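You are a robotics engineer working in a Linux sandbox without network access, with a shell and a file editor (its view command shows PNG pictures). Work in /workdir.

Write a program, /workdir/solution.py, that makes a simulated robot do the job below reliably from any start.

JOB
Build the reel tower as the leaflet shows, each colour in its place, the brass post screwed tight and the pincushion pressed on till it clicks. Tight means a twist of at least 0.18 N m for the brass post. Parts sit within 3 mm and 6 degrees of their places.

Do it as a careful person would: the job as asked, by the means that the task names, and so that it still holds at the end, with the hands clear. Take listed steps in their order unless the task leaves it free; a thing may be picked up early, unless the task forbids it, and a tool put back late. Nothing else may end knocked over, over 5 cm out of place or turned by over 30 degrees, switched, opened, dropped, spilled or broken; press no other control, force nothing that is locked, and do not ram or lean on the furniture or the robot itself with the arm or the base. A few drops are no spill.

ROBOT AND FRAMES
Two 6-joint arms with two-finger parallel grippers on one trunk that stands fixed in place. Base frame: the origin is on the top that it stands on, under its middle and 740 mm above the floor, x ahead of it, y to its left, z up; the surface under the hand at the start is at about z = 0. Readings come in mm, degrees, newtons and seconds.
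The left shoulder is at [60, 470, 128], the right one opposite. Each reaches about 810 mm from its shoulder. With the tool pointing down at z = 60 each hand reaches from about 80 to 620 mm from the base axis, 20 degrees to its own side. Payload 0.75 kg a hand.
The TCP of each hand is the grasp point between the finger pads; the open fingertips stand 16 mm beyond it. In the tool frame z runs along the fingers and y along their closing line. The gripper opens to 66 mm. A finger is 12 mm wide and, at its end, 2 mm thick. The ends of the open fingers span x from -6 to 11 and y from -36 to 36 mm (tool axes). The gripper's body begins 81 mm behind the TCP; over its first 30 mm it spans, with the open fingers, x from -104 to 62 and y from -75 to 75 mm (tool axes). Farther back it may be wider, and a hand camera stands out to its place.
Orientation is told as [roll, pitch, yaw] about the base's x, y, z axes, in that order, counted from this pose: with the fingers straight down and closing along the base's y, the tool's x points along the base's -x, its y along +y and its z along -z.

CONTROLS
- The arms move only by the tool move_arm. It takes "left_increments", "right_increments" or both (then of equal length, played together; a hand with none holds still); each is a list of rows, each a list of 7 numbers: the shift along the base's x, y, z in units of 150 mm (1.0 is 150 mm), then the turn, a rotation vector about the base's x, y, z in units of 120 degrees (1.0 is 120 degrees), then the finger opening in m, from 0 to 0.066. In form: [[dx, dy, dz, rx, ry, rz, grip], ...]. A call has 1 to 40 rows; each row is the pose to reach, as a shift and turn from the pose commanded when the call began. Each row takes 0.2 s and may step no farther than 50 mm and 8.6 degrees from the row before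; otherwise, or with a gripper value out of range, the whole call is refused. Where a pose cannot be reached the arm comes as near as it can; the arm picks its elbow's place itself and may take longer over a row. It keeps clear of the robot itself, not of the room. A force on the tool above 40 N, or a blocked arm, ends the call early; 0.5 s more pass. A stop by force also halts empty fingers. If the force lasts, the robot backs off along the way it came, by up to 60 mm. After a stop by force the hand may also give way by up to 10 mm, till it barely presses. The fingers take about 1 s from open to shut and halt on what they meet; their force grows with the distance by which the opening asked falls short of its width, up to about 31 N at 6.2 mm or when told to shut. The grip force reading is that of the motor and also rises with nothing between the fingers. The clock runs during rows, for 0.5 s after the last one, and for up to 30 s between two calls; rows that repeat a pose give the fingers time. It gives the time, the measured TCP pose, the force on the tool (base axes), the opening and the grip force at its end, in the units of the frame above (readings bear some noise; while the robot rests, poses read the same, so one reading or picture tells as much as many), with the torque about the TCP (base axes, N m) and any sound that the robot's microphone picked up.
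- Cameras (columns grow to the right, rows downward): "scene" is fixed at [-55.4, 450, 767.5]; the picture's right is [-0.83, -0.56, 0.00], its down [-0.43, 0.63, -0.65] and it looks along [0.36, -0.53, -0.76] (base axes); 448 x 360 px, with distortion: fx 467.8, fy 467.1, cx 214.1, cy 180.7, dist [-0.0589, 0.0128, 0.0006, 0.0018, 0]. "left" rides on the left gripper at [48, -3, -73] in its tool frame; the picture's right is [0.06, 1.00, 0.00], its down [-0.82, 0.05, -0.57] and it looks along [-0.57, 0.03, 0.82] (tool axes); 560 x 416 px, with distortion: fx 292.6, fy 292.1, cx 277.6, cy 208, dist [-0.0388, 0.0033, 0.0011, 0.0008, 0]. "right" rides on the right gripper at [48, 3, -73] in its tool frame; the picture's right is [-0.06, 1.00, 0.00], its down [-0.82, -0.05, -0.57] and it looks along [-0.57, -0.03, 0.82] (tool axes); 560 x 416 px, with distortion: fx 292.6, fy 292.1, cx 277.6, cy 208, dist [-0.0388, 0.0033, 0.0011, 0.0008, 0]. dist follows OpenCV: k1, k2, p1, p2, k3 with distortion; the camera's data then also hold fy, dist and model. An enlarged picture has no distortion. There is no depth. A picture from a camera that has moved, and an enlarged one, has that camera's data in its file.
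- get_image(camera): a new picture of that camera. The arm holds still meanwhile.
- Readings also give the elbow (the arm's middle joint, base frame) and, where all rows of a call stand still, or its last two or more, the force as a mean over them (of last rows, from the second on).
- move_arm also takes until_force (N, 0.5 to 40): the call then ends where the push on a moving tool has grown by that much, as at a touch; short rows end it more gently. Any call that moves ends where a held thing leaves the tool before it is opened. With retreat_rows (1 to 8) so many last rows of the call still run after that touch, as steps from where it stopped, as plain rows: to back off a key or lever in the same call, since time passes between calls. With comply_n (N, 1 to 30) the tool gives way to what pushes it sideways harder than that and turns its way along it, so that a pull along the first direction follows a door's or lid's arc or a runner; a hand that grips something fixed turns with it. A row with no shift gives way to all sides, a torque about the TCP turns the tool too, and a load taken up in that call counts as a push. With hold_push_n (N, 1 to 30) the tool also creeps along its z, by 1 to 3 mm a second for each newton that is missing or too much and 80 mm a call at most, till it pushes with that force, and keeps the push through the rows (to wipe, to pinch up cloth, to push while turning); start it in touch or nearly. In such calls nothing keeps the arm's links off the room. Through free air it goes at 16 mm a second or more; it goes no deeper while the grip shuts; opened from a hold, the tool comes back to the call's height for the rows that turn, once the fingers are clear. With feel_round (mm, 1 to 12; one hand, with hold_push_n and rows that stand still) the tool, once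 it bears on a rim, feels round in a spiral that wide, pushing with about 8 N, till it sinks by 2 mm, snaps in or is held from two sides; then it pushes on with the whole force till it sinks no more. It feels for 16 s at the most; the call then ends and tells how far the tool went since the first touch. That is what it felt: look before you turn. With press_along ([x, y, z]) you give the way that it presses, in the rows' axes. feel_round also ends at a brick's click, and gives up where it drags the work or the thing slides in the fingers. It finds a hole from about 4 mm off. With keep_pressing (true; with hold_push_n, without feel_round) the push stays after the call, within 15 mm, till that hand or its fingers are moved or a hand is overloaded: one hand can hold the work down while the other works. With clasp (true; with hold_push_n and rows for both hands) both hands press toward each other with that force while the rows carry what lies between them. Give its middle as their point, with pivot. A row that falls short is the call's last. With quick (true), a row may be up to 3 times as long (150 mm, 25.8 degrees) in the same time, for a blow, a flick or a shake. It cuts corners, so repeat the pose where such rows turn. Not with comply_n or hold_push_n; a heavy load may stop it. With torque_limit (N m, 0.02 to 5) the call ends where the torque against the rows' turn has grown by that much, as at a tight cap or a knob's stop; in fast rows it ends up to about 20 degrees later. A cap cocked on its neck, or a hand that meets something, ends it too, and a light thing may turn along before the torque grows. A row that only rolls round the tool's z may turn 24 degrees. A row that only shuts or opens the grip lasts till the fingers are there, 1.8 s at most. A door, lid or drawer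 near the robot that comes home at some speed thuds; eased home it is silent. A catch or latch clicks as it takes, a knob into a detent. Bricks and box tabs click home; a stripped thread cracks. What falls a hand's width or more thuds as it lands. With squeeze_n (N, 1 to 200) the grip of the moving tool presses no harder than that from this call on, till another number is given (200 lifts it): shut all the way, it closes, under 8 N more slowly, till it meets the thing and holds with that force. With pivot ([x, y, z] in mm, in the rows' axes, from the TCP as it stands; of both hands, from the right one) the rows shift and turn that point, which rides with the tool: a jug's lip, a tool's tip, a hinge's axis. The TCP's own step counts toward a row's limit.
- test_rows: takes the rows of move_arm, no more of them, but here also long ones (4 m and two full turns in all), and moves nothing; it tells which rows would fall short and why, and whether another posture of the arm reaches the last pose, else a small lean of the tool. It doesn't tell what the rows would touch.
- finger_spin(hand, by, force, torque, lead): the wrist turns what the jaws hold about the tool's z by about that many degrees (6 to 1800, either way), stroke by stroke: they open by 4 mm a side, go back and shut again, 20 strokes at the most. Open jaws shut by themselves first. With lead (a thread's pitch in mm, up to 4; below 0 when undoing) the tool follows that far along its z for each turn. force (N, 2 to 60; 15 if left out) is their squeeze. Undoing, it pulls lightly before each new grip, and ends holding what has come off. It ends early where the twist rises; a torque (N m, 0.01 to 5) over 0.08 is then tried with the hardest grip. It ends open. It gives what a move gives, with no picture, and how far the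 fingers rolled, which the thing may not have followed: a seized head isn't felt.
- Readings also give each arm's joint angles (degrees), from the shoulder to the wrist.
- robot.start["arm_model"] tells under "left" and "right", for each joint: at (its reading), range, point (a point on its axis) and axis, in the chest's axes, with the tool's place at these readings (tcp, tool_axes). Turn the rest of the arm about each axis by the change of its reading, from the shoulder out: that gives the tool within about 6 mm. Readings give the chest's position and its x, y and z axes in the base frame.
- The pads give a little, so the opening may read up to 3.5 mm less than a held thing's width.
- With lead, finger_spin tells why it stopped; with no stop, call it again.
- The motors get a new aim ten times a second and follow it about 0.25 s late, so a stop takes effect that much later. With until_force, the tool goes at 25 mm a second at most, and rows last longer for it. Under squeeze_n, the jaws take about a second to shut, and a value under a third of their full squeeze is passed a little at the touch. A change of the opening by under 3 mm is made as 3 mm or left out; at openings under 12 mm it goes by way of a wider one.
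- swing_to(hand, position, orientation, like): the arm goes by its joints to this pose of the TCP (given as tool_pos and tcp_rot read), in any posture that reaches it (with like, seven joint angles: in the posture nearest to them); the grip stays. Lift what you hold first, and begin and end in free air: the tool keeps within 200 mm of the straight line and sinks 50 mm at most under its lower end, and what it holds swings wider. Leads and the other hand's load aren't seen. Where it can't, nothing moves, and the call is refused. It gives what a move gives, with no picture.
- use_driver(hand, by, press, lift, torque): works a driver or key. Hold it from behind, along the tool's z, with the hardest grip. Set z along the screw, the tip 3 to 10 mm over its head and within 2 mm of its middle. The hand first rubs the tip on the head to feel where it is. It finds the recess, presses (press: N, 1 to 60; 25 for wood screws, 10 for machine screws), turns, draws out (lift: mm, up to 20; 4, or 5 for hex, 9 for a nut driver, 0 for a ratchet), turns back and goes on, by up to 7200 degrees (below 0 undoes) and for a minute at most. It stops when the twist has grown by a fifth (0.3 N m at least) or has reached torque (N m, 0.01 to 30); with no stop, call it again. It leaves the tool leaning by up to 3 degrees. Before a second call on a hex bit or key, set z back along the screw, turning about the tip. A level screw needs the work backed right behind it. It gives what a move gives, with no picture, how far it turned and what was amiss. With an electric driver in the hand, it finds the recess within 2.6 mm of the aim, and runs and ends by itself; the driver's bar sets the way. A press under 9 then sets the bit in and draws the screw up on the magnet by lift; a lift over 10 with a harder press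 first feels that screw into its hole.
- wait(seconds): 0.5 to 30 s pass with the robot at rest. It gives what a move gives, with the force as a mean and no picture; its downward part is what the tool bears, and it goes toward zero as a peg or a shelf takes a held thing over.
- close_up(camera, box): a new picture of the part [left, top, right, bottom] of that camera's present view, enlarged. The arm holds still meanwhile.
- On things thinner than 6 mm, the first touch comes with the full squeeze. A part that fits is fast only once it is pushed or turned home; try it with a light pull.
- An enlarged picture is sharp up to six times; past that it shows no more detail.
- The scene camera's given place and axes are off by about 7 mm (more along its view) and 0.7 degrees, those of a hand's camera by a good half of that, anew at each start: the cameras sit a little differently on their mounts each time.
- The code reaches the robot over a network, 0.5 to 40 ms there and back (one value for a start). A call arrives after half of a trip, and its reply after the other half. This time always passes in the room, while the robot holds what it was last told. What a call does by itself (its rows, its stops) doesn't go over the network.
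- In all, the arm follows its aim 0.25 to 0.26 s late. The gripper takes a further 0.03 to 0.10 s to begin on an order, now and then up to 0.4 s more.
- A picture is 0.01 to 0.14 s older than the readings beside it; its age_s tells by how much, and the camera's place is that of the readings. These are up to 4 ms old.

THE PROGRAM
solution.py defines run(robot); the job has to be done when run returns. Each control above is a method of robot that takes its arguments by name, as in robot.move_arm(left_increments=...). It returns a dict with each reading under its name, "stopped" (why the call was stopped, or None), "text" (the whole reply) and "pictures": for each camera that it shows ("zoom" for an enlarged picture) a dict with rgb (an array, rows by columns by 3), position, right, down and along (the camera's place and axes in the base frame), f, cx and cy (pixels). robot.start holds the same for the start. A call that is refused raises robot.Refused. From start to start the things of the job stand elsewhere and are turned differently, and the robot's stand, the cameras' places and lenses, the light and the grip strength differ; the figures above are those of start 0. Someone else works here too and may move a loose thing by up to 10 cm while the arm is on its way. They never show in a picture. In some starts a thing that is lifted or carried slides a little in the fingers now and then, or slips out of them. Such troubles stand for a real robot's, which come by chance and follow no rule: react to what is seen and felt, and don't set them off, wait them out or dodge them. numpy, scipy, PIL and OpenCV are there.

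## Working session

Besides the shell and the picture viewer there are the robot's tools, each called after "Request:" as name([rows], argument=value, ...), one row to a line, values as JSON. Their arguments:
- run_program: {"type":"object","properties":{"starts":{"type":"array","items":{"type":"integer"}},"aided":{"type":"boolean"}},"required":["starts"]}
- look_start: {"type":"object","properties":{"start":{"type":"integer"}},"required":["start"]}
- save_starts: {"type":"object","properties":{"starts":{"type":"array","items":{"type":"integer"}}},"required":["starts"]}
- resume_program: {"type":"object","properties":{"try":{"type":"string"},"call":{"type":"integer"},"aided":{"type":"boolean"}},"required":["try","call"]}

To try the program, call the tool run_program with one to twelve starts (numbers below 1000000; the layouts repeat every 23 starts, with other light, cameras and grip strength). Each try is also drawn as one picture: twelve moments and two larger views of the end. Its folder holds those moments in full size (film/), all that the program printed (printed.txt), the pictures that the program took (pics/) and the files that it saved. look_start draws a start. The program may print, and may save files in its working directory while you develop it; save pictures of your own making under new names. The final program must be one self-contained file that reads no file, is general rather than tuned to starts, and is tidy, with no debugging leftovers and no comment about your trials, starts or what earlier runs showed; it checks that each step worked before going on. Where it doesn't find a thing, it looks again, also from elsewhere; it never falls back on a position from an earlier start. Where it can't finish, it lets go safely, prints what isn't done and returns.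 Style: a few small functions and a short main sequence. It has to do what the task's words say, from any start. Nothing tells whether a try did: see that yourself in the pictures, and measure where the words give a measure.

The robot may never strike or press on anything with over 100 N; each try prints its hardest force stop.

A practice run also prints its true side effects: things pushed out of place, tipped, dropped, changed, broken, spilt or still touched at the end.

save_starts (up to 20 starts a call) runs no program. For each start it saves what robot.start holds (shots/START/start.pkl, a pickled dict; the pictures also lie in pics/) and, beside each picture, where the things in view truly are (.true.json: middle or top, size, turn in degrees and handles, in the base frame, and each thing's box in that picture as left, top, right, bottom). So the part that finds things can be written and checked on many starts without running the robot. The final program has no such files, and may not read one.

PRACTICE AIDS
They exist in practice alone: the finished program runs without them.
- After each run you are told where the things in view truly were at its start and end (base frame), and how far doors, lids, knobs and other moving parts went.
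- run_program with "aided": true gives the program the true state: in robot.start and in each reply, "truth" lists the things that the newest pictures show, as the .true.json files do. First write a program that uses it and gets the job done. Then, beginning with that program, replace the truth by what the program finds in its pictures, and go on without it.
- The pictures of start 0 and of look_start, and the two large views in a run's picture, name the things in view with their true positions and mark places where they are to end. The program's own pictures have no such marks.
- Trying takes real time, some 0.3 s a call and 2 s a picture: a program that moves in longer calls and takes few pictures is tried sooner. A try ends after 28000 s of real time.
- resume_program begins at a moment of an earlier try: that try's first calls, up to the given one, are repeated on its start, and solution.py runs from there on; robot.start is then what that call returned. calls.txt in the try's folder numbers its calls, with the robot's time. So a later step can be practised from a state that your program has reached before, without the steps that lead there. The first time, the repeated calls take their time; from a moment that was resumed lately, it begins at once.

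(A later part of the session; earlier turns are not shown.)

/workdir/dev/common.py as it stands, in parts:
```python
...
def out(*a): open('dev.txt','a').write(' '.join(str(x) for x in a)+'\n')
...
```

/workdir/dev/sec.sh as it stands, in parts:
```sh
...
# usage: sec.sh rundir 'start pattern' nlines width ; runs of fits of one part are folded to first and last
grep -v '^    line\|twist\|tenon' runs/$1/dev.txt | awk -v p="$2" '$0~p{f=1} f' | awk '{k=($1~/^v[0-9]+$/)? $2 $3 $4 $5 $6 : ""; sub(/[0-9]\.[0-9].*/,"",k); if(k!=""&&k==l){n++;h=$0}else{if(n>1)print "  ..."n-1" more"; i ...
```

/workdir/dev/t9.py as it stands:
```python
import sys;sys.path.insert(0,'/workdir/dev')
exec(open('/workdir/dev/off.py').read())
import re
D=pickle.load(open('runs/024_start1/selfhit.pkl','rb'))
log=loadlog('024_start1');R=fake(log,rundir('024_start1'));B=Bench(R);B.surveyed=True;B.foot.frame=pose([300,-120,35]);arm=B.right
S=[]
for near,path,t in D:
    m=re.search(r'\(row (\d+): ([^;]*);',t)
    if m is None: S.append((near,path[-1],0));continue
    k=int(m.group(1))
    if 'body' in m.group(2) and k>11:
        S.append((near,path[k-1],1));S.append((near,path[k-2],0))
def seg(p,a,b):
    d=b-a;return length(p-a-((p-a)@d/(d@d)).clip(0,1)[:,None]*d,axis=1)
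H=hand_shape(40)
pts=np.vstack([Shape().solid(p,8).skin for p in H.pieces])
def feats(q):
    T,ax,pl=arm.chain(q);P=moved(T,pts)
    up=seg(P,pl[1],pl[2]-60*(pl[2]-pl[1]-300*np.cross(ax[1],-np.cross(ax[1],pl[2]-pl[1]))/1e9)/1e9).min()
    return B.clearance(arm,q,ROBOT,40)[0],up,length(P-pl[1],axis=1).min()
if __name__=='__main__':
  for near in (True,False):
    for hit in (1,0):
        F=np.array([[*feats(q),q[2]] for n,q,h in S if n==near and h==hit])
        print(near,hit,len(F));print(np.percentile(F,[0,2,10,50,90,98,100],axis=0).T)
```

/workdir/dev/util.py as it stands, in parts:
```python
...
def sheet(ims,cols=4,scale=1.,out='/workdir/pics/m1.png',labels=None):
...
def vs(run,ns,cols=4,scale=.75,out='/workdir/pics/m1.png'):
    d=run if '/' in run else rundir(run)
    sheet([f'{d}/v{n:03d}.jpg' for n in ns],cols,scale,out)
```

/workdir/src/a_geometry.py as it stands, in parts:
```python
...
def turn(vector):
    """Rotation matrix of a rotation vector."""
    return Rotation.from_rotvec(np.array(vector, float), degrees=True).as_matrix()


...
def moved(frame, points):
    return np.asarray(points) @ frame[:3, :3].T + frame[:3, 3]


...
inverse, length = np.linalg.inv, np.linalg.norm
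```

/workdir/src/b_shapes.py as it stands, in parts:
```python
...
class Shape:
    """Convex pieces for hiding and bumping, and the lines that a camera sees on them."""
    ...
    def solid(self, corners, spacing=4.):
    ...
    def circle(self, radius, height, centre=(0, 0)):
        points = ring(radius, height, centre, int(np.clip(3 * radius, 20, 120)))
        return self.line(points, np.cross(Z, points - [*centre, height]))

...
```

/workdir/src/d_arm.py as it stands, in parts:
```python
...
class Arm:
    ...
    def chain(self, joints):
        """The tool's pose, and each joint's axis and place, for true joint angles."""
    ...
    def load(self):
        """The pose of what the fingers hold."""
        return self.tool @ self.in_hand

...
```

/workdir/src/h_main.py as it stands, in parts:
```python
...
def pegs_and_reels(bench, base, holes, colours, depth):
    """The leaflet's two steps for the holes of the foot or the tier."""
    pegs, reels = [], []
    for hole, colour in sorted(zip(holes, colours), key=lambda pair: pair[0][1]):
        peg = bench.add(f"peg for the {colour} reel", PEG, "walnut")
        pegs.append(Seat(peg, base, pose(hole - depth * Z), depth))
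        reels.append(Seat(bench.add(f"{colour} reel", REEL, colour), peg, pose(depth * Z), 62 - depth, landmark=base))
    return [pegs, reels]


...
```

```bash
cd /workdir && cat > dev/t10.py <<'EOF'
import sys;sys.path.insert(0,'/workdir/dev')
exec(open('/workdir/dev/t9.py').read().split("if __name__")[0])
PP=[Shape().solid(p,7).skin for p in H.pieces]
PP=[np.vstack(PP[:2])]+PP[2:]
def F2(q):
    T,ax,pl=arm.chain(q);out=[]
    top=pl[1]+turn(q[0]*Z)@turn(q[1]*Y)@(300*Z)
    for p in PP:
        P=moved(T,p)
        out.append([seg(P,pl[1]-118*Z,pl[1]-117*Z).min(),seg(P,pl[1]-128*Z,pl[1]).min(),seg(P,pl[1],top).min()])
    return np.array(out)
N=[(q,h) for n,q,h in S if n]
F=np.array([F2(q) for q,h in N]);h=np.array([x[1] for x in N])
names=['fingers','rail','housing','camera','wrist']
for i,nm in enumerate(names):
    for j,w in enumerate(['foot','base','upper']):
        print(nm,w,'free',np.percentile(F[h==0,i,j],[0,1,5]).round(),'hit',np.percentile(F[h==1,i,j],[0,1,5,50]).round())
m=F[:,:,1:].min(2)
o=np.argsort(-m.min(1)*h)[:25]
for k in o: print(N[k][0].round(),F[k,:,1].round(),F[k,:,2].round())
EOF
OMP_NUM_THREADS=1 python dev/t10.py
```

```text
fingers foot free [105. 114. 126.] hit [ 95. 100. 112. 133.]
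fingers base free [43. 55. 71.] hit [ 34.  45.  52. 105.]
fingers upper free [43. 55. 68.] hit [ 35.  45.  51. 111.]
rail foot free [ 84. 104. 117.] hit [ 75.  92. 105. 143.]
rail base free [43. 54. 67.] hit [35. 44. 51. 88.]
rail upper free [42. 54. 64.] hit [34. 44. 51. 90.]
housing foot free [105. 108. 124.] hit [ 93.  97. 109. 189.]
housing base free [20. 47. 71.] hit [ 12.  31.  60. 137.]
housing upper free [20. 38. 63.] hit [ 12.  28.  55. 137.]
camera foot free [112. 117. 130.] hit [101. 107. 118. 193.]
camera base free [50. 63. 87.] hit [ 43.  54.  75. 136.]
camera upper free [50. 63. 86.] hit [ 42.  54.  75. 135.]
wrist foot free [111. 124. 150.] hit [102. 116. 139. 186.]
wrist base free [61. 71. 88.] hit [ 60.  71.  80. 121.]
wrist upper free [61. 65. 85.] hit [ 55.  71.  80. 119.]
[  34.    3.  140.    3.   69. -100.] [122. 123. 173. 184. 183.] [141. 123. 174. 191. 181.]
[-12.  10. 137. -10.  75. -42.] [120. 132. 202. 166. 188.] [141. 131. 210. 167. 183.]
[-23.   8. 137. -10.  76. 106.] [120. 134. 184. 186. 196.] [145. 133. 184. 194. 192.]
[ -9.  -3. 138.  20.  88.  11.] [119. 131. 199. 145. 183.] [122. 130. 199. 139. 176.]
[ -6.  -6. 140. -13.  80. 110.] [118. 120. 169. 174. 183.] [125. 118. 169. 175. 179.]
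[-37.  -6. 141. -11.  78.  -0.] [118. 140. 202. 121. 172.] [131. 140. 204. 121. 170.]
[-10.  -2. 140.  -8.  75. -38.] [118. 120. 196. 145. 173.] [125. 120. 198. 145. 169.]
[ 31.  14. 136. -10.  76. -56.] [117. 136. 196. 181. 197.] [146. 134. 207. 185. 191.]
[-30.  10. 138.  21.  81.  18.] [117. 129. 194. 152. 183.] [131. 129. 205. 150. 177.]
[ 80.   7. 140. -18.  76. 138.] [119. 117. 160. 184. 178.] [131. 117. 156. 197. 173.]
[-24.   1. 141.  22.  76.  62.] [124. 116. 166. 180. 177.] [133. 116. 168. 180. 175.]
[ 60.   4. 134.  -6.  87. -89.] [116. 140. 180. 190. 204.] [127. 133. 179. 190. 196.]
[ 19.   7. 135.   3.  80. -68.] [116. 134. 201. 173. 196.] [136. 130. 203. 174. 188.]
[-37.  -1. 138.   8.  78.  47.] [116. 123. 193. 157. 182.] [125. 120. 194. 157. 177.]
[ -42.   -9.  140.   10.   75. -124.] [124. 114. 159. 187. 176.] [125. 114. 158. 187. 172.]
[-26.  -8. 138.  10.  85. 100.] [113. 121. 155. 184. 184.] [115. 115. 155. 184. 177.]
[  19.  -15.  141.    9.   79. -150.] [112. 118. 122. 188. 168.] [112. 118. 110. 188. 164.]
[-31.   5. 142.   8.  68. 104.] [115. 110. 150. 187. 169.] [130. 111. 154. 195. 167.]
[ 38.  12. 143.  44.  71. 160.] [150. 141. 109. 223. 174.] [173. 160. 108. 239. 176.]
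[  -5.   14.  140.    2.   66. -128.] [108. 121. 144. 188. 175.] [141. 127. 146. 211. 175.]
[ 63.  11. 142.  28.  81.  76.] [114. 108. 136. 187. 168.] [123. 108. 150. 189. 167.]
[ 37. -14. 139. -14.  89. 166.] [110. 126. 133. 186. 179.] [111. 124. 105. 186. 170.]
[105. -14. 138.  16.  95. -26.] [105. 142. 194. 127. 185.] [107. 141. 194. 120. 177.]
[ 35. -10. 145. -12.  69. 152.] [114. 105. 108. 188. 151.] [117. 105. 105. 190. 149.]
[-33.  14. 145. -39.  75. -20.] [125. 105. 166. 165. 160.] [136. 110. 189. 164. 157.]
```

```bash
cd /workdir && python - <<'EOF'
import pickle,re,collections
D=pickle.load(open('runs/024_start1/selfhit.pkl','rb'))
C=collections.Counter(re.sub(r'[-0-9.]+(, [-0-9.]+)*','#',t)[:90] for _,_,t in D)
for k,v in C.most_common(): print(v,k)
EOF
```

```text
334 right hand would fall short: row # (row #: the arm would meet the robot's body; short by #
268 every row is in reach
79 right hand would fall short: row # (row #: joint # at its end (# is at the shoulder); shor
18 right hand would fall short: row # (row #: the arm is stretched; short by # mm and # degre
1 right hand would fall short: row # (row #: the arm can't take that pose from this posture;
```

```bash
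cd /workdir && cat > dev/t11.py <<'EOF'
import sys;sys.path.insert(0,'/workdir/dev')
exec(open('/workdir/dev/t9.py').read().split("if __name__")[0])
import matplotlib
EOF
python -c "import matplotlib" ; cat > dev/t11.py <<'EOF'
import sys;sys.path.insert(0,'/workdir/dev')
exec(open('/workdir/dev/t9.py').read().split("if __name__")[0])
# free-space carving: all hand points of free poses, in the frame turning with joint 1 (side view, |y|<25) and top views
PP=np.vstack([Shape().solid(p,7).skin for p in H.pieces])
im=np.full((3,500,500,3),255,'u1')
free=[]
for near,path,t in D:
    if not near: continue
    m=re.search(r'\(row (\d+): ([^;]*);',t);k=41 if m is None else int(m.group(1))
    free+=list(path[max(k-4,10):k-1])
for q in free:
    T,ax,pl=arm.chain(q);P=moved(T,PP)-[60,-470,0]
    L=P@turn(q[0]*Z)
    a=L[abs(L[:,1])<20];im[0][(399-a[:,2]).astype(int).clip(0,499),(a[:,0]+150).astype(int).clip(0,499)]=0
    a=L[abs(L[:,2]-130)<30];im[1][(250-a[:,1]).astype(int).clip(0,499),(a[:,0]+150).astype(int).clip(0,499)]=0
    a=P[abs(P[:,2]-40)<30];im[2][(250-a[:,1]).astype(int).clip(0,499),(a[:,0]+150).astype(int).clip(0,499)]=0
for k,c in enumerate([(150,399-128),(150,250),(150,250)]):
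    for r in (50,100): cv2.circle(im[k],c,r,(255,0,0))
sheet(list(im),3)
EOF
OMP_NUM_THREADS=1 python dev/t11.py
```

```text
Traceback (most recent call last):
  File "<string>", line 1, in <module>
    import matplotlib
ModuleNotFoundError: No module named 'matplotlib'
```

View /workdir/pics/m1.png

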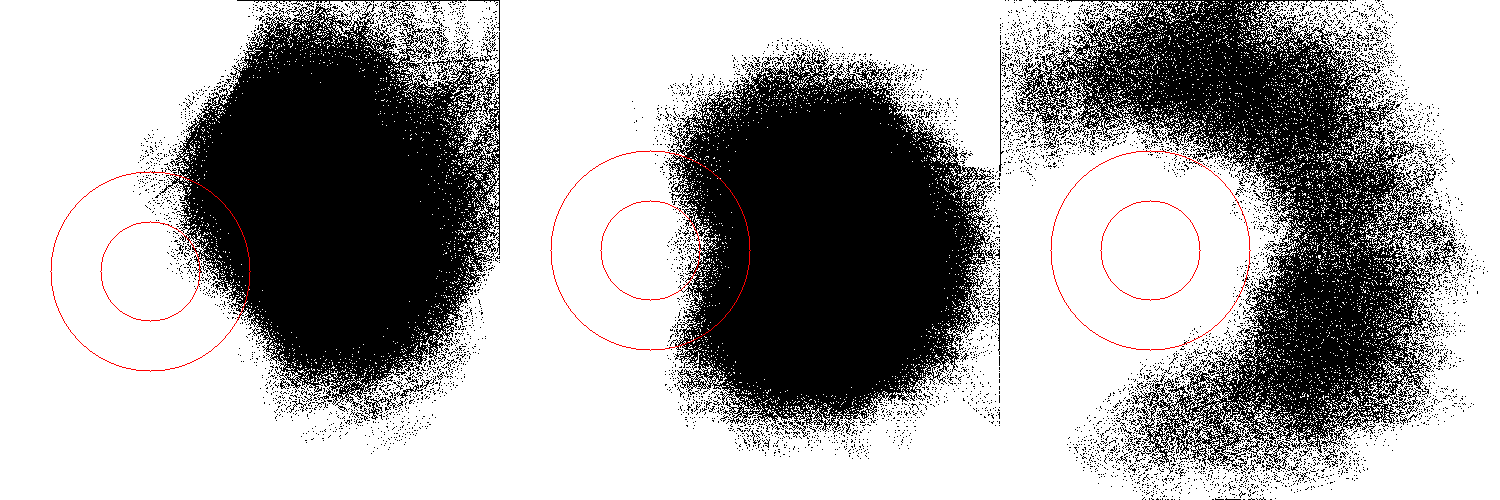

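```bash
cd /workdir && cat > dev/t10.py <<'EOF'
import sys;sys.path.insert(0,'/workdir/dev')
exec(open('/workdir/dev/t9.py').read().split("if __name__")[0])
from scipy.optimize import differential_evolution
PP=[Shape().solid(p,14).skin for p in H.pieces]
PP=[np.r_[p,q] for p,q in zip(PP,H.pieces)]
PP=[np.vstack(PP[:2])]+PP[2:]
N=[(q,h) for n,q,h in S if n]+[(np.array([37,-26.7,148.3,-7.9,66.3,145.1]),1)]
h=np.array([x[1] for x in N])
W=[np.array([moved(arm.chain(q)[0],p)-[60,-470,0] for q,_ in N],'f4') for p in PP]
def gaps(v):
    x,y,z,cx=v[:4]
    return np.array([length(np.maximum(np.stack([abs(w[...,0]-cx)-x,abs(w[...,1])-y,w[...,2]-z],-1),0),axis=-1).min(1) for w in W]).T-v[4:]
def loss(v):
    g=gaps(v).min(1)
    return np.log1p(np.exp(np.clip((2*h-1)*g/4,-30,30))).mean()
from scipy.optimize import minimize
best=min((minimize(loss,v,method='Powell',options=dict(maxfev=500)) for v in ([90,90,20,0,20,20,20,20,20],[60,60,70,0,40,40,40,40,40])),key=lambda r:r.fun)
print(best.x,best.fun);g=gaps(best.x)
print(np.percentile(g.min(1)[h==1],[0,5,50,95,99,100]),np.percentile(g.min(1)[h==0],[0,1,5,50]),g[-1],np.bincount(g[h==1].argmin(1)))
EOF
OMP_NUM_THREADS=1 timeout 550 python dev/t10.py
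```

```text
[ 37.88  41.68  53.71   4.58  68.01  51.38  50.65  53.84 -14.66] 0.6300053847218535
[-33.23 -20.64  -3.56  17.25  32.1   41.28] [-23.7  -18.76  -9.7   12.62] [ -1.2   46.17  71.6   85.74 168.98] [143  54  24  10]
```

```bash
cd /workdir && for s in 4 12 6; do echo "### $s"; grep -v '^    line' runs/023_start$s/dev.txt | grep -B7 -A7 TROUBLE | sed -E 's/ +/ /g; s/\[ /[/g; s/peg for the/peg/; s/ t [0-9.]+ F/ F/; s/, / /g' | cut -c1-130; done
```

```text
### 4
 gripped # 176 F [0.9 -0.9 1.9] w 6.5 33.1 
 v49 foot 0.83 [0.9 -0.5 -3.3 0.2 -0.1 -0.1]
 v50 peg orange reel 0.95 [-0.5 0.1 -1.6 -0. -0. 0.2]
 push 0 sunk 7.8 off [-0.1 0.1 -7.8] # 188 F [-5.1 7.7 -0.7] w 6.5 33.0 
 home 0 left 1.5 # 189 F [5.0 -9.5 0.4] w 6.7 33.1 
 v51 peg orange reel 0.98 [1. -1.8 -0.2 -1.6 -0.8 -0. ]
 v52 peg orange reel 0.94 [0.5 -0.8 2.9 -0.2 0. 0. ]
TROUBLE the peg orange reel is not home
== peg orange reel try 1 # 195 t 296.5 cpu 53
 v53,v54 inspect peg orange reel 0.68 [0.9 -0.4 -3.6 -0.2 -0.2 0. ]
 plan started peg orange reel 0.3 right 0 [59. 30. 77. -1. 71. -3.] [59. 30. 77. -1. 71. -2.] at [315. -57. 51.] [-0. 0.01 1. ]
 v55 peg orange reel 0.98 [-0.2 2.8 -1.2 0.8 -0.1 0. ]
 gripped # 203 F [-0.7 -0.3 2.1] w 6.7 33.1 
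 home 0 left -1.7 # 204 F [4.1 7.2 -4.7] w 6.7 33.1 
 v56 peg orange reel 0.99 [0.5 1.3 -0.6 0.1 -0.1 0. ]
--
 gripped # 484 F [-2.3 -7.9 -0.5] w 6.7 32.8 
 v127 tier 0.82 [0.8 1.5 -3.8 -0.1 -0.1 -1.9]
 v128 peg white reel 0.88 [-2.3 -2.5 0.2 -3. 1.2 -0.3]
 push 0 sunk 6.5 off [0.3 0.4 -6.5] # 492 F [-1.2 -1.1 1.2] w 6.7 33.2 
 home 0 left 1.5 # 493 F [1.9 3.2 3.9] w 6.7 33.1 
 v129 peg white reel 0.92 [1. 1.6 0.1 1.5 -0.8 0. ]
 v130 peg white reel 0.94 [0.2 0.2 2.6 0.4 -0.1 -0. ]
TROUBLE the peg white reel is not home
== peg pink reel try 0 # 499 t 722.4 cpu 91
 v131,v132 inspect peg pink reel 0.54 [1. 3.9 -5.1 2.5 -1.2 -0. ]
 plan peg pink reel 4.6 right 12 [71. 36. 71. -0. 56. -7.] [49. 22. 73. 8. 91. -132.] at [249. 61. 36.] [-0.02 -0.04 1. ]
 v133 peg pink reel 0.95 [-0.5 0. 3.3 -0.1 0.4 0.1]
 gripped # 506 F [-3.1 -8.2 0.0] w 6.7 32.9 
 v134 tier 0.59 [-0.6 1.1 -4.1 -0.2 -0.3 -1.4]
 v135 peg pink reel 0.93 [2.7 0.4 -0.1 0.5 -2.7 -0. ]
--
 v156 white reel 0.84 [0.5 1.1 4. 0. 0.1 -0. ]
 v157 peg white reel 0.87 [0. -0.1 -0. 0.7 -0.3 0. ]
 push 0 sunk 4.8 off [0.8 0.2 -4.8] # 589 F [-1.5 -2.3 0.8] w 24.4 33.7 
 home 0 left 2.3 # 590 F [-0.9 -1.8 13.2] w 24.4 32.5 
 home 5 left 2.1 # 591 F [-1.6 -1.3 12.7] w 24.4 32.9 
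 v158 white reel 0.90 [-0.3 -0.5 0.1 -1.4 0.8 -0. ]
 v159 white reel 0.92 [-0.2 -0.5 3.1 -0.8 0.4 0. ]
TROUBLE the white reel is not home
== pink reel try 0 # 597 t 827.6 cpu 100
 v160,v161 inspect pink reel 0.60 [-0.3 0.3 1.4 0.7 -0.3 -0. ]
 plan pink reel 2.8 right 0 [58. -10. 140. -1. 48. -4.] [53. 17. 80. -1. 80. 52.] at [188. -270. 31.] [-0. -0. 1.]
 v162 pink reel 0.95 [0.6 0.7 -0.8 -0. 0.1 0. ]
 gripped # 604 F [0.9 0.6 5.8] w 24.8 32.6 
 v163 tier 0.82 [1. 1.4 -1. -0.1 0.1 0.5]
 v164 pink reel 0.77 [-0.7 -0.4 -2.4 -0.2 0. 0.1]
### 12
 v139 tier 0.92 [-1.6 0. -3.1 0. -0.1 -2. ]
 v140 peg pink reel 0.95 [3.5 -0.6 0.9 -0.1 -2.5 -0. ]
 push 0 sunk 6.4 off [-0. -0.4 -6.4] # 534 F [0.6 -1.0 2.8] w 6.6 33.0 
 home 0 left 1.6 # 535 F [5.6 5.4 3.0] w 6.6 32.9 
 home 5 left 1.0 # 536 F [-2.8 -4.4 4.7] w 6.6 33.1 
 v141 peg pink reel 0.98 [-0.7 -0.1 0.2 -0.1 0.8 -0. ]
 v142 peg pink reel 0.99 [-0.3 0.6 2.7 0.2 0.3 0. ]
TROUBLE the peg pink reel is not home
== peg purple reel try 0 # 542 t 735.4 cpu 91
 v143,v144 inspect peg purple reel 0.59 [2. 4.9 -5.4 1.3 -0.9 -0. ]
 plan peg purple reel 3.9 right 12 [66. 55. 35. 3. 76. 7.] [63. 20. 75. -5. 91. 126.] at [318. 102. 36.] [-0.01 -0.02 1. ]
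 v145 peg purple reel 0.99 [-0.1 -0.1 2.9 -0. -0.1 -0. ]
 gripped # 550 F [-4.9 -10.7 -0.5] w 6.6 32.7 
 v146 tier 0.88 [1.3 -0.3 -1.4 0.1 0.2 -1.1]
 v147 peg purple reel 0.94 [-2. 2.7 1.4 1.6 1.2 0.1]
### 6
 v179 tier 0.69 [1.2 1.6 -1.2 -0.2 -0. -2.4]
 v180 purple reel 0.85 [0.1 0.1 -0.3 0. -0.2 0. ]
 v181 peg purple reel 0.90 [-0.2 0.2 -0.2 0.5 0.2 0. ]
 push 0 sunk 5.3 off [0.9 0.7 -5.3] # 660 F [-1.2 -0.3 0.5] w 24.2 30.7 
 home 0 left 1.4 # 661 F [2.9 5.8 6.6] w 24.2 30.8 
 v182 purple reel 0.88 [-0.2 0.3 -0.1 0.3 0.2 0. ]
 v183 purple reel 0.89 [-0.1 -0.5 3.1 0. 0.1 -0. ]
TROUBLE the purple reel is not home
== purple reel try 1 # 667 t 963.4 cpu 205
 plan started purple reel 2.6 right 0 [60. 17. 81. 2. 82. -62.] [60. 17. 81. 2. 81. -60.] at [279. -90. 147.] [0. -0.01 1. ]
 v184 purple reel 0.95 [0.6 0.5 -2. -0.2 -0.1 0. ]
 gripped # 671 F [0.8 1.4 3.6] w 24.2 31.1 
 home 0 left 1.2 # 672 F [2.9 7.6 3.2] w 24.2 31.0 
 v185 purple reel 0.91 [-1.5 0.2 2.5 0.1 0. 0. ]
== pincushion try 0 # 677 t 972.6 cpu 205
```

```bash
cd /workdir && for s in 8 15 10 18; do echo "### $s"; grep -v '^    line' runs/023_start$s/dev.txt | grep -B14 -A12 TROUBLE | sed -E 's/ +/ /g; s/\[ /[/g; s/peg for the/peg/; s/ t [0-9.]+ F/ F/; s/, / /g' | cut -c1-130; done
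```

```text
### 8
 v109 peg orange reel 0.92 [0.5 0.8 -0. -1. 0.3 0. ]
 push 0 sunk 8.0 off [-0.4 0.2 -8. ] # 370 F [-3.5 -4.7 -0.5] w 24.2 32.9 
 home 0 left 0.4 # 371 F [0.3 1.2 10.4] w 24.2 32.5 
 v110 orange reel 0.89 [-0.2 -0.2 0.1 -0.2 0.2 -0. ]
 v111 orange reel 0.95 [0.1 0.4 -0.1 0.5 -0.2 0. ]
== column try 0 # 377 t 470.5 cpu 56
 v112,v113 inspect column 0.45 [-0.3 -0.2 -0.4 -0.1 0.1 -2.4]
 plan column 10.1 left 24 [50. 39. 59. -25. 70. 62.] [68. 47. 43. -1. 67. -10.] at [490. 84. 66.] [0. 0. 1.]
 tenon 8.3 2.9
 v114 column 0.77 [3.1 -3.7 2.6 -0.1 -0.4 1.6]
 gripped # 385 F [1.8 -2.0 1.7] w 26.5 33.1 
 v115 foot 0.99 [0.1 -1.5 -0.3 0.1 0.1 -0.1]
 tenon 5.6 2.6
 v116 column 0.70 [-0.4 -0.5 0. 0. -0.2 2.3]
TROUBLE the column cannot be lined up with its seat
 tenon 5.0 2.4
 v117 column 0.73 [-0. 0.1 0.2 0. 0. -0.6]
 home 2 left -0.7 # 397 F [0.4 -2.8 7.5] w 26.5 33.3 
== column try 1 # 400 t 513.9 cpu 70
 v118,v119 inspect column 0.57 [-0.1 0.6 -0.1 0.1 -0. -0. ]
 plan column 0.2 right 0 [71. 26. 78. 0. 74. 8.] [56. 15. 92. 0. 71. -5.] at [210. -23. 66.] [-0. -0. 1.]
 tenon 6.7 1.8
 v120 column 0.81 [0.4 1.6 0.1 -0. 0.1 -1.3]
 gripped # 408 F [0.5 2.4 7.2] w 26.1 33.1 
 v121 foot 1.00 [0.4 0.7 -1.3 0. 0. 0.1]
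 tenon 7.3 1.9
 v122 column 0.67 [-0.1 0.6 -0.2 0.3 0.2 -0.1]
### 15
 v172 purple reel 0.88 [-0.2 0.2 -0. 0.2 0.2 -0. ]
 v173 purple reel 0.94 [0.3 0.5 -0.1 0.1 0.1 0. ]
== pincushion try 0 # 643 t 846.5 cpu 87
 v174,v175 inspect pincushion 0.66 [-0.3 0. -0.4 -0. 0.2 0.1]
 plan pincushion 6.2 right 0 [-15. -5. 142. 23. 52. -122.] [61. 24. 64. -4. 92. 2.] at [289. -467. 22.] [-0.02 -0.37 0.93]
 v176 pincushion 0.87 [-0. 2.2 0.1 1.3 0.2 0.4]
 gripped # 652 F [-7.6 -2.6 14.8] w 36.0 32.0 
 v177 brass post 0.63 [0.8 1.1 -0.5 -0.5 -0.3 0. ]
 v178 pincushion 0.59 [5.4 11.3 1.5 42.2 -24.2 -1. ]
 v179 brass post 0.79 [-3.7 10.2 -0.2 0.1 0.2 -0. ]
 v180 pincushion 0.65 [2.1 2.3 14.2 31.9 23.2 1.9]
 v181 brass post 0.38 [-4.1 -1.6 -0.6 0.1 -0.3 0. ]
 v182 brass post 0.51 [0.1 -0.1 -1.1 0. 0.1 0. ]
 v183 pincushion 0.78 [-0.7 4.2 -8. 13.3 1.9 0.3]
TROUBLE the pincushion cannot be lined up with its seat
 v184 pincushion 0.84 [0.2 0.2 -0.5 -0.3 -0. -0. ]
 home 2 left 0.8 # 675 F [-3.1 -0.6 16.0] w 36.0 31.6 
== pincushion try 1 # 678 t 899.7 cpu 98
 v185,v186 inspect pincushion 0.66 [-0.3 0.2 0.1 0.3 -0.5 42.8]
 plan pincushion 8.0 right 0 [45. 3. 129. -4. 48. 2.] [61. 24. 64. -4. 92. 2.] at [275. -267. 25.] [-0.01 -0.01 1. ]
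 v187 pincushion 0.90 [0.3 0.4 -0.1 -0.4 -0.2 -0. ]
 gripped # 685 F [-1.1 -0.1 3.5] w 36.0 31.8 
 v188 brass post 0.73 [1.1 1.1 -0.4 -0.4 -0.3 0. ]
 v189 pincushion 0.59 [-4.1 -1.7 3.4 -6.7 0.2 -0.9]
 push 0 sunk -5.3 off [1. 1.5 5.3] # 694 F [-2.2 -5.8 14.0] w 36.0 32.5 
 push 7 sunk -5.4 off [1.2 2. 5.4] # 695 F [-0.6 -1.5 7.9] w 36.0 32.0 
 v 190
### 10
 plan green reel 0.4 right 0 [37. -15. 144. -4. 50. -12.] [49. 13. 104. -4. 62. 0.] at [232. -350. 31.] [-0. 0. 1.]
 v103 green reel 0.97 [0.7 2.4 -0.6 0.1 -0.1 0. ]
 gripped # 338 F [0.6 1.6 8.0] w 24.3 27.9 
 v104 foot 0.96 [1.1 -0.5 -0.9 -0. -0.1 -0.1]
 v105 green reel 0.78 [-0.7 0.4 -0.1 -0.1 0. -0.2]
 v106 peg green reel 0.83 [0.3 -0.1 -0.2 0.3 -0.5 -0. ]
 push 0 sunk 6.7 off [-0.8 -0.5 -6.7] # 345 F [-0.9 -2.6 0.5] w 24.3 28.1 
 home 0 left -0.1 # 346 F [0.5 0.3 11.5] w 24.3 28.1 
 v107 green reel 0.85 [-0.2 -0.2 0. -0.5 0.6 0. ]
 v108 green reel 0.98 [-0.9 -0.2 0.3 -0.4 0.6 0. ]
== blue reel try 0 # 352 t 487.8 cpu 79
 v109,v110 inspect blue reel 0.47 [-0. 0. 0. -0. 0. 0.]
 plan blue reel 0.4 right 0 [53. -0. 129. -4. 51. 4.] [60. 9. 111. -3. 59. -4.] at [243. -242. 31.] [-0. -0. 1.]
 v111 blue reel 0.01 [3. 2.5 0.9 -0.2 0. -0. ]
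TROUBLE the blue reel is not where it was
== yellow reel try 0 # 357 t 492.5 cpu 80
 found blue reel 0.23 [236. -292. 29.] [0. -0.04 1. ]
 v112,v113 inspect blue reel 0.50 [-0.4 -0.6 1.2 -2. -0.5 0. ]
 v114,v115 inspect yellow reel 0.40 [0.2 -0.2 0.4 -0.1 -0. -0. ]
 plan yellow reel 0.5 right 0 [12. 9. 117. -4. 54. -6.] [50. 27. 83. -4. 70. 2.] at [402. -405. 31.] [-0. 0. 1.]
 v116 yellow reel 0.84 [-0. 0.2 0.4 0.1 0.2 -0. ]
 gripped # 371 F [-0.5 1.0 4.5] w 24.6 27.8 
 v117 foot 0.94 [1.5 0.3 -0.6 0. -0. -0.1]
 v118 yellow reel 0.66 [1.3 0.9 -0.7 1.9 -2.6 0. ]
 v119 peg yellow reel 0.85 [0.3 -0.2 -0.2 0.2 -0.3 0. ]
 push 0 sunk 6.4 off [0.3 0.4 -6.4] # 380 F [-1.1 -1.3 1.5] w 24.3 28.3 
 home 0 left 1.3 # 381 F [-0.8 2.0 12.3] w 24.3 28.3 
--
 v149 foot 0.97 [0.9 -1.1 -0.6 0.1 0. 0.1]
 tenon 6.8 2.2
 v150 column 0.72 [-0.4 -0.8 0.2 0.1 -0.1 -0.7]
 push 0 sunk 6.6 off [0.1 0.2 -6.6] # 466 F [-1.1 1.4 0.7] w 26.1 27.9 
 home 0 left -0.6 # 467 F [6.2 -14.0 0.1] w 26.1 28.0 
 tenon 6.5 1.9
 v151 column 0.77 [0.1 -0.4 -0. -0.3 -0. -0.5]
 tenon 8.1 1.8
 v152 column 0.81 [-0.6 -0.7 -1.2 0. 0. -0.7]
== tier try 0 # 473 t 630.6 cpu 103
 v153,v154 inspect tier 0.83 [1.6 -0.3 0.1 1. 0.9 0. ]
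 plan tier 5.2 left 24 [14. 15. 116. 33. 51. -105.] [69. 36. 58. -2. 63. 6.] at [400. 263. 16.] [0. 0.01 1. ]
 v155 tier 0.99 [-0.3 -1. 0.8 0.2 -0. 0.1]
 gripped # 480 F [-0.9 0.3 3.7] w 29.7 27.9 
TROUBLE the left arm was stopped: stopped in row 3 (left hand): the held thing left the tool; the commanded pose is now the measur
== tier try 1 # 486 t 648.7 cpu 103
 found tier 0.68 [398. 270. 15.] [-0. 0.01 1. ]
 v156,v157 inspect tier 0.83 [1.1 -0. 1. 0.3 0. 0.1]
 plan tier 5.3 left 24 [13. 14. 116. 33. 51. -106.] [69. 36. 58. -2. 63. 6.] at [399. 270. 16.] [-0. 0.01 1. ]
 v158 tier 0.98 [0.1 -1.3 1. 0.1 0. 0. ]
 gripped # 497 F [-0.1 -0.4 1.2] w 29.7 27.9 
 v159 foot 0.96 [1.2 -1. -0.1 -0. -0. 0. ]
 v160 tier 0.92 [-0.1 0.3 -2.4 3.3 1.9 0.1]
 v161 column 0.78 [0.4 0.2 -0.1 0.1 0. -0.8]
 push 0 sunk 7.5 off [0.4 -0.9 -7.5] # 506 F [-1.0 3.9 0.6] w 29.7 27.9 
 home 0 left 0.3 # 507 F [4.3 -12.7 0.2] w 29.7 27.7 
 v162 tier 0.84 [0. 0. -0. -0. 0. 0.]
### 18
 v146,v147 inspect peg purple reel 0.61 [0.5 4.5 -1.9 0.2 0.1 0. ]
 plan peg purple reel 1.8 left 12 [47. 3. 122. -2. 43. 0.] [65. 23. 72. -3. 73. 3.] at [308. 209. 37.] [0. -0. 1.]
 v148 peg purple reel 0.92 [1.4 -6.7 2.4 0.6 0.6 -0. ]
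 gripped # 539 F [4.1 -2.4 -0.9] w 6.6 27.0 
 v149 tier 0.88 [0. -1.2 -1.4 0.2 0.2 -1.9]
 v150 peg purple reel 0.86 [1. -0.8 0.1 -0.6 -0.1 -0.3]
 push 0 sunk 6.2 off [-0.3 1.4 -6.2] # 545 F [-3.1 6.7 -1.3] w 6.6 27.0 
 home 0 left 0.4 # 546 F [3.7 -8.3 1.4] w 6.6 26.9 
 v151 peg purple reel 0.89 [0.2 -0.4 -0.1 -0.2 -0.1 -0. ]
 v152 peg purple reel 0.87 [-0.4 -0. 0.4 -0.7 -0.6 -0. ]
== white reel try 0 # 552 t 755.5 cpu 90
 v153,v154 inspect white reel 0.47 [-0.6 0.3 3. 0.8 -0.7 -0. ]
 plan white reel 1.9 right 12 [42. 37. 71. 1. 60. -2.] [62. 15. 85. -0. 68. 3.] at [469. -94. 33.] [-0. -0.01 1. ]
 v155 white reel 0.05 [2.1 -1.8 -0.6 0.3 -0.2 0. ]
TROUBLE the white reel is not where it was
== pink reel try 0 # 558 t 765.2 cpu 91
 found white reel 0.45 [380. -126. 29.] [0. 0. 1.]
 v156,v157 inspect white reel 0.46 [0.7 -0.2 3.4 1.5 -1.3 0. ]
 v158,v159 inspect pink reel 0.55 [4.2 -1.2 1.4 -2.4 0.3 0.2]
 plan pink reel 47.3 right 90 [1. 11. 137. 7. 78. 6.] [59. 0. 130. 0. 50. -123.] at [185. -441. 14.] [0.14 0.99 0.01]
 v160 pink reel 0.97 [-0.7 -0.5 -1.2 -0.7 0.1 -0.1]
 gripped # 576 F [9.6 4.6 20.2] w 43.6 26.5 
 v161 pink reel 0.86 [0.4 -6.2 -1.3 -0.5 0. 0.7]
 home 2 left -1.1 # 583 F [-0.7 0.4 3.9] w 43.6 26.6 
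== purple reel try 0 # 586 t 814.5 cpu 109
 v162,v163 inspect purple reel 0.49 [1. 0.3 -0.5 -0.8 0. -0.2]
 plan purple reel 20.5 right 54 [34. 8. 135. -31. 65. -32.] [83. 38. 62. -54. 91. 104.] at [289. -441. 14.] [0.04 1. -0. ]
```

```bash
cd /workdir && python -c "
import sys; sys.path.insert(0,'dev')
from util import *
vs('023_start15',range(175,191),4,.7)
"; grep -v '^    line' runs/023_start15/dev.txt | tail -22 | cut -c1-140
```

```text
   gripped # 685 t 907.9 F [-1.1, -0.1, 3.5] w 36.0 31.8  
   v188 brass post 0.73 [ 1.1  1.1 -0.4 -0.4 -0.3  0. ]
   v189 pincushion 0.59 [-4.1 -1.7  3.4 -6.7  0.2 -0.9]
   push 0 sunk -5.3 off [1.  1.5 5.3] # 694 t 919.1 F [-2.2, -5.8, 14.0] w 36.0 32.5  
   push 7 sunk -5.4 off [1.2 2.  5.4] # 695 t 920.2 F [-0.6, -1.5, 7.9] w 36.0 32.0  
   v 190
   v191 brass post 0.84 [-0.3  0.6  0.4  0.2 -0.  -0. ]
   v192 pincushion 0.80 [ 0.4  4.  -2.5  7.3 -0.5 -0.7]
   push 0 sunk -1.3 off [-0.9  1.   1.3] # 704 t 926.9 F [-2.5, -5.7, 6.3] w 36.0 32.0  
   push 7 sunk -1.4 off [-1.   0.9  1.4] # 705 t 928.1 F [-1.3, -3.1, 3.8] w 36.0 31.6  
   v 193
   v194 brass post 0.92 [ 0.2 -0.3 -0.4 -0.2  0.1  0. ]
   v195 pincushion 0.78 [-0.1 -0.   0.1  0.2  0.2 -0. ]
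   push 0 sunk 4.1 off [-0.3  0.7 -4.1] # 720 t 938.6 F [-3.6, -5.9, 2.5] w 36.0 31.8  
   home 0 left 1.1 # 721 t 939.4 F [5.1, 8.9, 4.2] w 36.0 32.3  
   v196 pincushion 0.83 [ 0.  -0.   0.1 -0.  -0.1 -0. ]
   v197 pincushion 0.88 [ 0.2 -0.1  3.1  0.5 -0.5 -0. ]
   press 10 [-2.1 -0.6  1.7] # 731 t 948.2 F [3.7, 6.3, 14.8] w 7.3 0.1  
   press 15 [-1.9 -0.3  1.7] # 732 t 948.9 F [-0.4, 0.4, 11.2] w 7.3 0.1  
   press 20 [-2.1 -0.5  1.5] # 733 t 949.6 F [-1.8, -3.5, 14.0] w 7.3 0.1  
   press 25 [-1.9 -0.7  0.6] # 734 t 950.4 F [-0.9, -1.5, 20.3] w 7.3 0.2  {'heard': 'snap'}
END cpu 106
```

View /workdir/pics/m1.png

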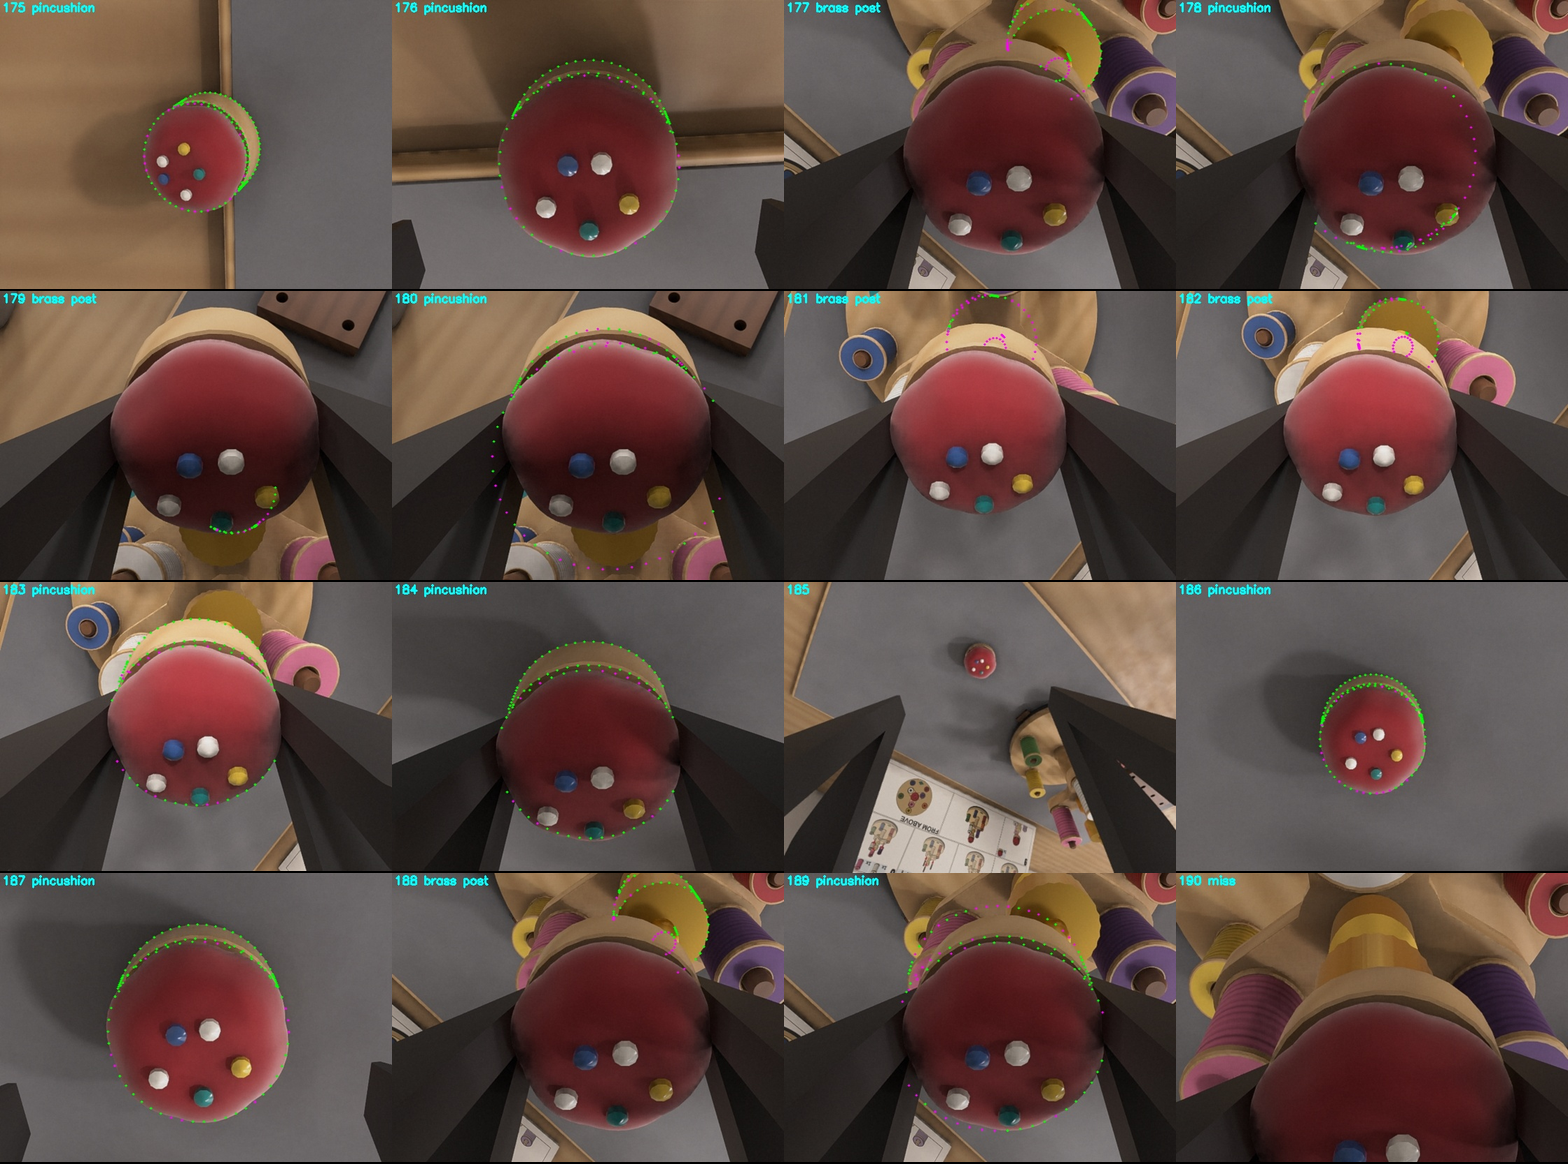

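```bash
cd /workdir && cat > dev/stat.py <<'EOF'
import sys,glob,re,collections
S=collections.defaultdict(list);P=[];TW=[]
for f in sorted(sum([glob.glob(f'/workdir/runs/{r}_*/dev.txt') for r in sys.argv[1:]],[])):
    st=f.split('start')[1].split('/')[0];cur=None;txt=open(f).read()
    for sec in txt.split('\n== ')[1:]:
        name=sec.split(' try')[0];k='peg' if name.startswith('peg') else 'reel' if name.endswith('reel') else name
        if re.search('white|pink|purple',name): k='tier '+k
        n=len(re.findall('push 0 sunk',sec))
        if n: S[k].append((n,st))
        if k=='pincushion': P+=[(st,m) for m in re.findall(r'press (\d+) .*snap',sec)]+[(st,'other') for m in re.findall(r'(?:home|push) \d+ .*snap',sec)]
        if k=='brass post':
            t=re.findall(r'twist ([-0-9.]+)',sec)
            if t: TW.append((st,t[-2:],len(re.findall('stroke at',sec))))
for k,v in S.items(): print(k,len(v),sorted(collections.Counter(n for n,_ in v).items()),[s for n,s in v if n>2])
print(P);print(TW)
EOF
python dev/stat.py 023; grep -h 'END cpu' runs/023_*/dev.txt | tr '\n' ' '; for s in 3 4 8 12 10 17 19 6 18; do grep -A12 '== pincushion' runs/023_start$s/dev.txt | grep -E 'v[0-9]+ (brass|pinc)' | sed -E 's/ +/ /g' | tr '\n' ';' | cut -c1-260; echo; done
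```

```text
peg 59 [(1, 49), (2, 8), (3, 1), (5, 1)] ['19', '8']
reel 56 [(1, 54), (3, 1), (6, 1)] ['1', '1']
column 10 [(1, 9), (2, 1)] []
tier 10 [(1, 10)] []
brass post 10 [(1, 9), (2, 1)] []
tier peg 30 [(1, 24), (2, 6)] []
tier reel 30 [(1, 30)] []
pincushion 10 [(1, 8), (2, 1), (3, 1)] ['15']
[('10', '20'), ('12', '20'), ('15', '25'), ('17', '25'), ('18', '20'), ('19', '25'), ('3', '25'), ('4', '20'), ('6', '20'), ('8', '25')]
[('10', ['0.32', '0.29'], 6), ('12', ['0.3', '0.3'], 6), ('15', ['0.29', '0.3'], 6), ('17', ['0.28', '0.34'], 6), ('18', ['0.26', '0.32'], 6), ('19', ['0.3', '0.3'], 6), ('3', ['0.3', '0.29'], 6), ('4', ['0.31', '0.3'], 6), ('6', ['0.27', '0.31'], 6), ('8', ['0.29', '0.31'], 6)]
END cpu 149 END cpu 141 END cpu 119 END cpu 106 END cpu 96 END cpu 124 END cpu 132 END cpu 502 END cpu 125 END cpu 109 END cpu 209 END cpu 168  v193 pincushion 0.78 [-1.3 -0.8 -0.4 0.2 1.9 0.1]; v194 brass post 0.87 [ 0. 1.5 0.4 -0.3 -0.5 0. ]; v195 pincushion 0.71 [ 1.3 -0.2 -0.5 -0.1 -1. 0.4]; v196 pincushion 0.92 [-0. -0. 0. -0. 0.3 0. ]; v197 pincushion 0.88 [-0.5 -0. 3.3 0.4 -0.3 -0. ];

 v180 pincushion 0.85 [-0.5 -0.5 0.6 -0.2 1.2 -0. ]; v181 brass post 0.89 [-0.2 1.5 -4.2 -0.4 0.3 0. ]; v182 pincushion 0.80 [ 0.8 1. -1.2 -1.2 -1.8 -0.1]; v183 pincushion 0.84 [-0.1 0.1 -0.1 0.3 0.2 -0. ]; v184 pincushion 0.87 [-0.1 -0.3 3.3 0.4 -0.5 -0. ];

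 v202 pincushion 0.83 [-0. 0. 0. -0.2 0.9 -0. ]; v203 brass post 0.71 [ 0.8 1.2 -1.3 -0.1 -0.3 -0. ]; v204 pincushion 0.81 [-2.9 1. 0.9 0.9 -0.3 -0.6]; v205 pincushion 0.93 [ 0. 0. -0.1 -0.3 -0.2 -0. ];

 v183 pincushion 0.88 [ 0.8 0.2 1.5 -1.3 -1.7 -0. ]; v184 brass post 0.71 [ 0.2 -0.2 -0. 0.3 -0. 0. ]; v185 pincushion 0.56 [ 3.1 1.6 12.9 -15.6 -1.8 -0.9]; v186 brass post 0.56 [ 5. 7.9 0.3 0.5 -0.4 -0. ]; v187 pincushion 0.71 [-0.3 0.5 -1.1 0.8 -2. -0.1];

 v223 pincushion 0.86 [ 0.2 -0. -1.1 0.3 0.8 1.1]; v224 brass post 0.89 [ 0.5 1.8 -0.3 -0.2 -0.3 0. ]; v225 pincushion 0.74 [ 0. -0.8 0.4 0.4 0.5 0.1]; v226 pincushion 0.88 [-0. 0. 0.2 0.2 0. -0. ]; v227 pincushion 0.91 [ 0.2 0.3 1.9 0.4 -0.7 -0. ];

 v174 pincushion 0.88 [-0.2 -0.3 -0.1 -0.4 1. -0. ]; v175 brass post 0.85 [-0.3 2.1 -1.7 -0.5 -0.2 0. ]; v176 pincushion 0.79 [-1.9 1. 0. 0.2 -0. -0.6]; v177 pincushion 0.89 [-0. -0. 0.5 0.2 -0.2 -0. ];

 v185 pincushion 0.88 [-0.2 0.4 -0.1 -0.1 1.3 0. ]; v186 brass post 0.87 [-0.1 2.9 -1.4 -0.4 0. 0. ]; v187 pincushion 0.82 [-1.2 0.2 0. 0.1 0.1 -0.3]; v188 pincushion 0.91 [ 0. 0.1 -0.1 0.8 -0.5 -0. ]; v189 pincushion 0.92 [ 0.2 0.3 2.4 0.7 -0.1 -0. ];

 v188 pincushion 0.87 [ 1.1 1.1 -1.1 -0. 0. -0. ]; v189 brass post 0.66 [ 1.1 1.2 -1.9 0.7 0.2 -0. ]; v190 pincushion 0.80 [-0.2 0.2 -0. -0.6 -0.5 0. ];

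 v188 pincushion 0.86 [ 0.5 -1.4 -0.6 -0.5 0.3 -0. ]; v189 brass post 0.81 [-0.3 2.3 -0.2 -0.3 -0.3 0. ]; v190 pincushion 0.76 [-1.8 0.9 0.4 0.9 -0.3 -0.5]; v191 pincushion 0.82 [-0.1 -0.1 0. -0.4 0.1 -0. ]; v192 pincushion 0.90 [-0.3 -0.3 2.5 1.2 -0.6 -0. ];
```

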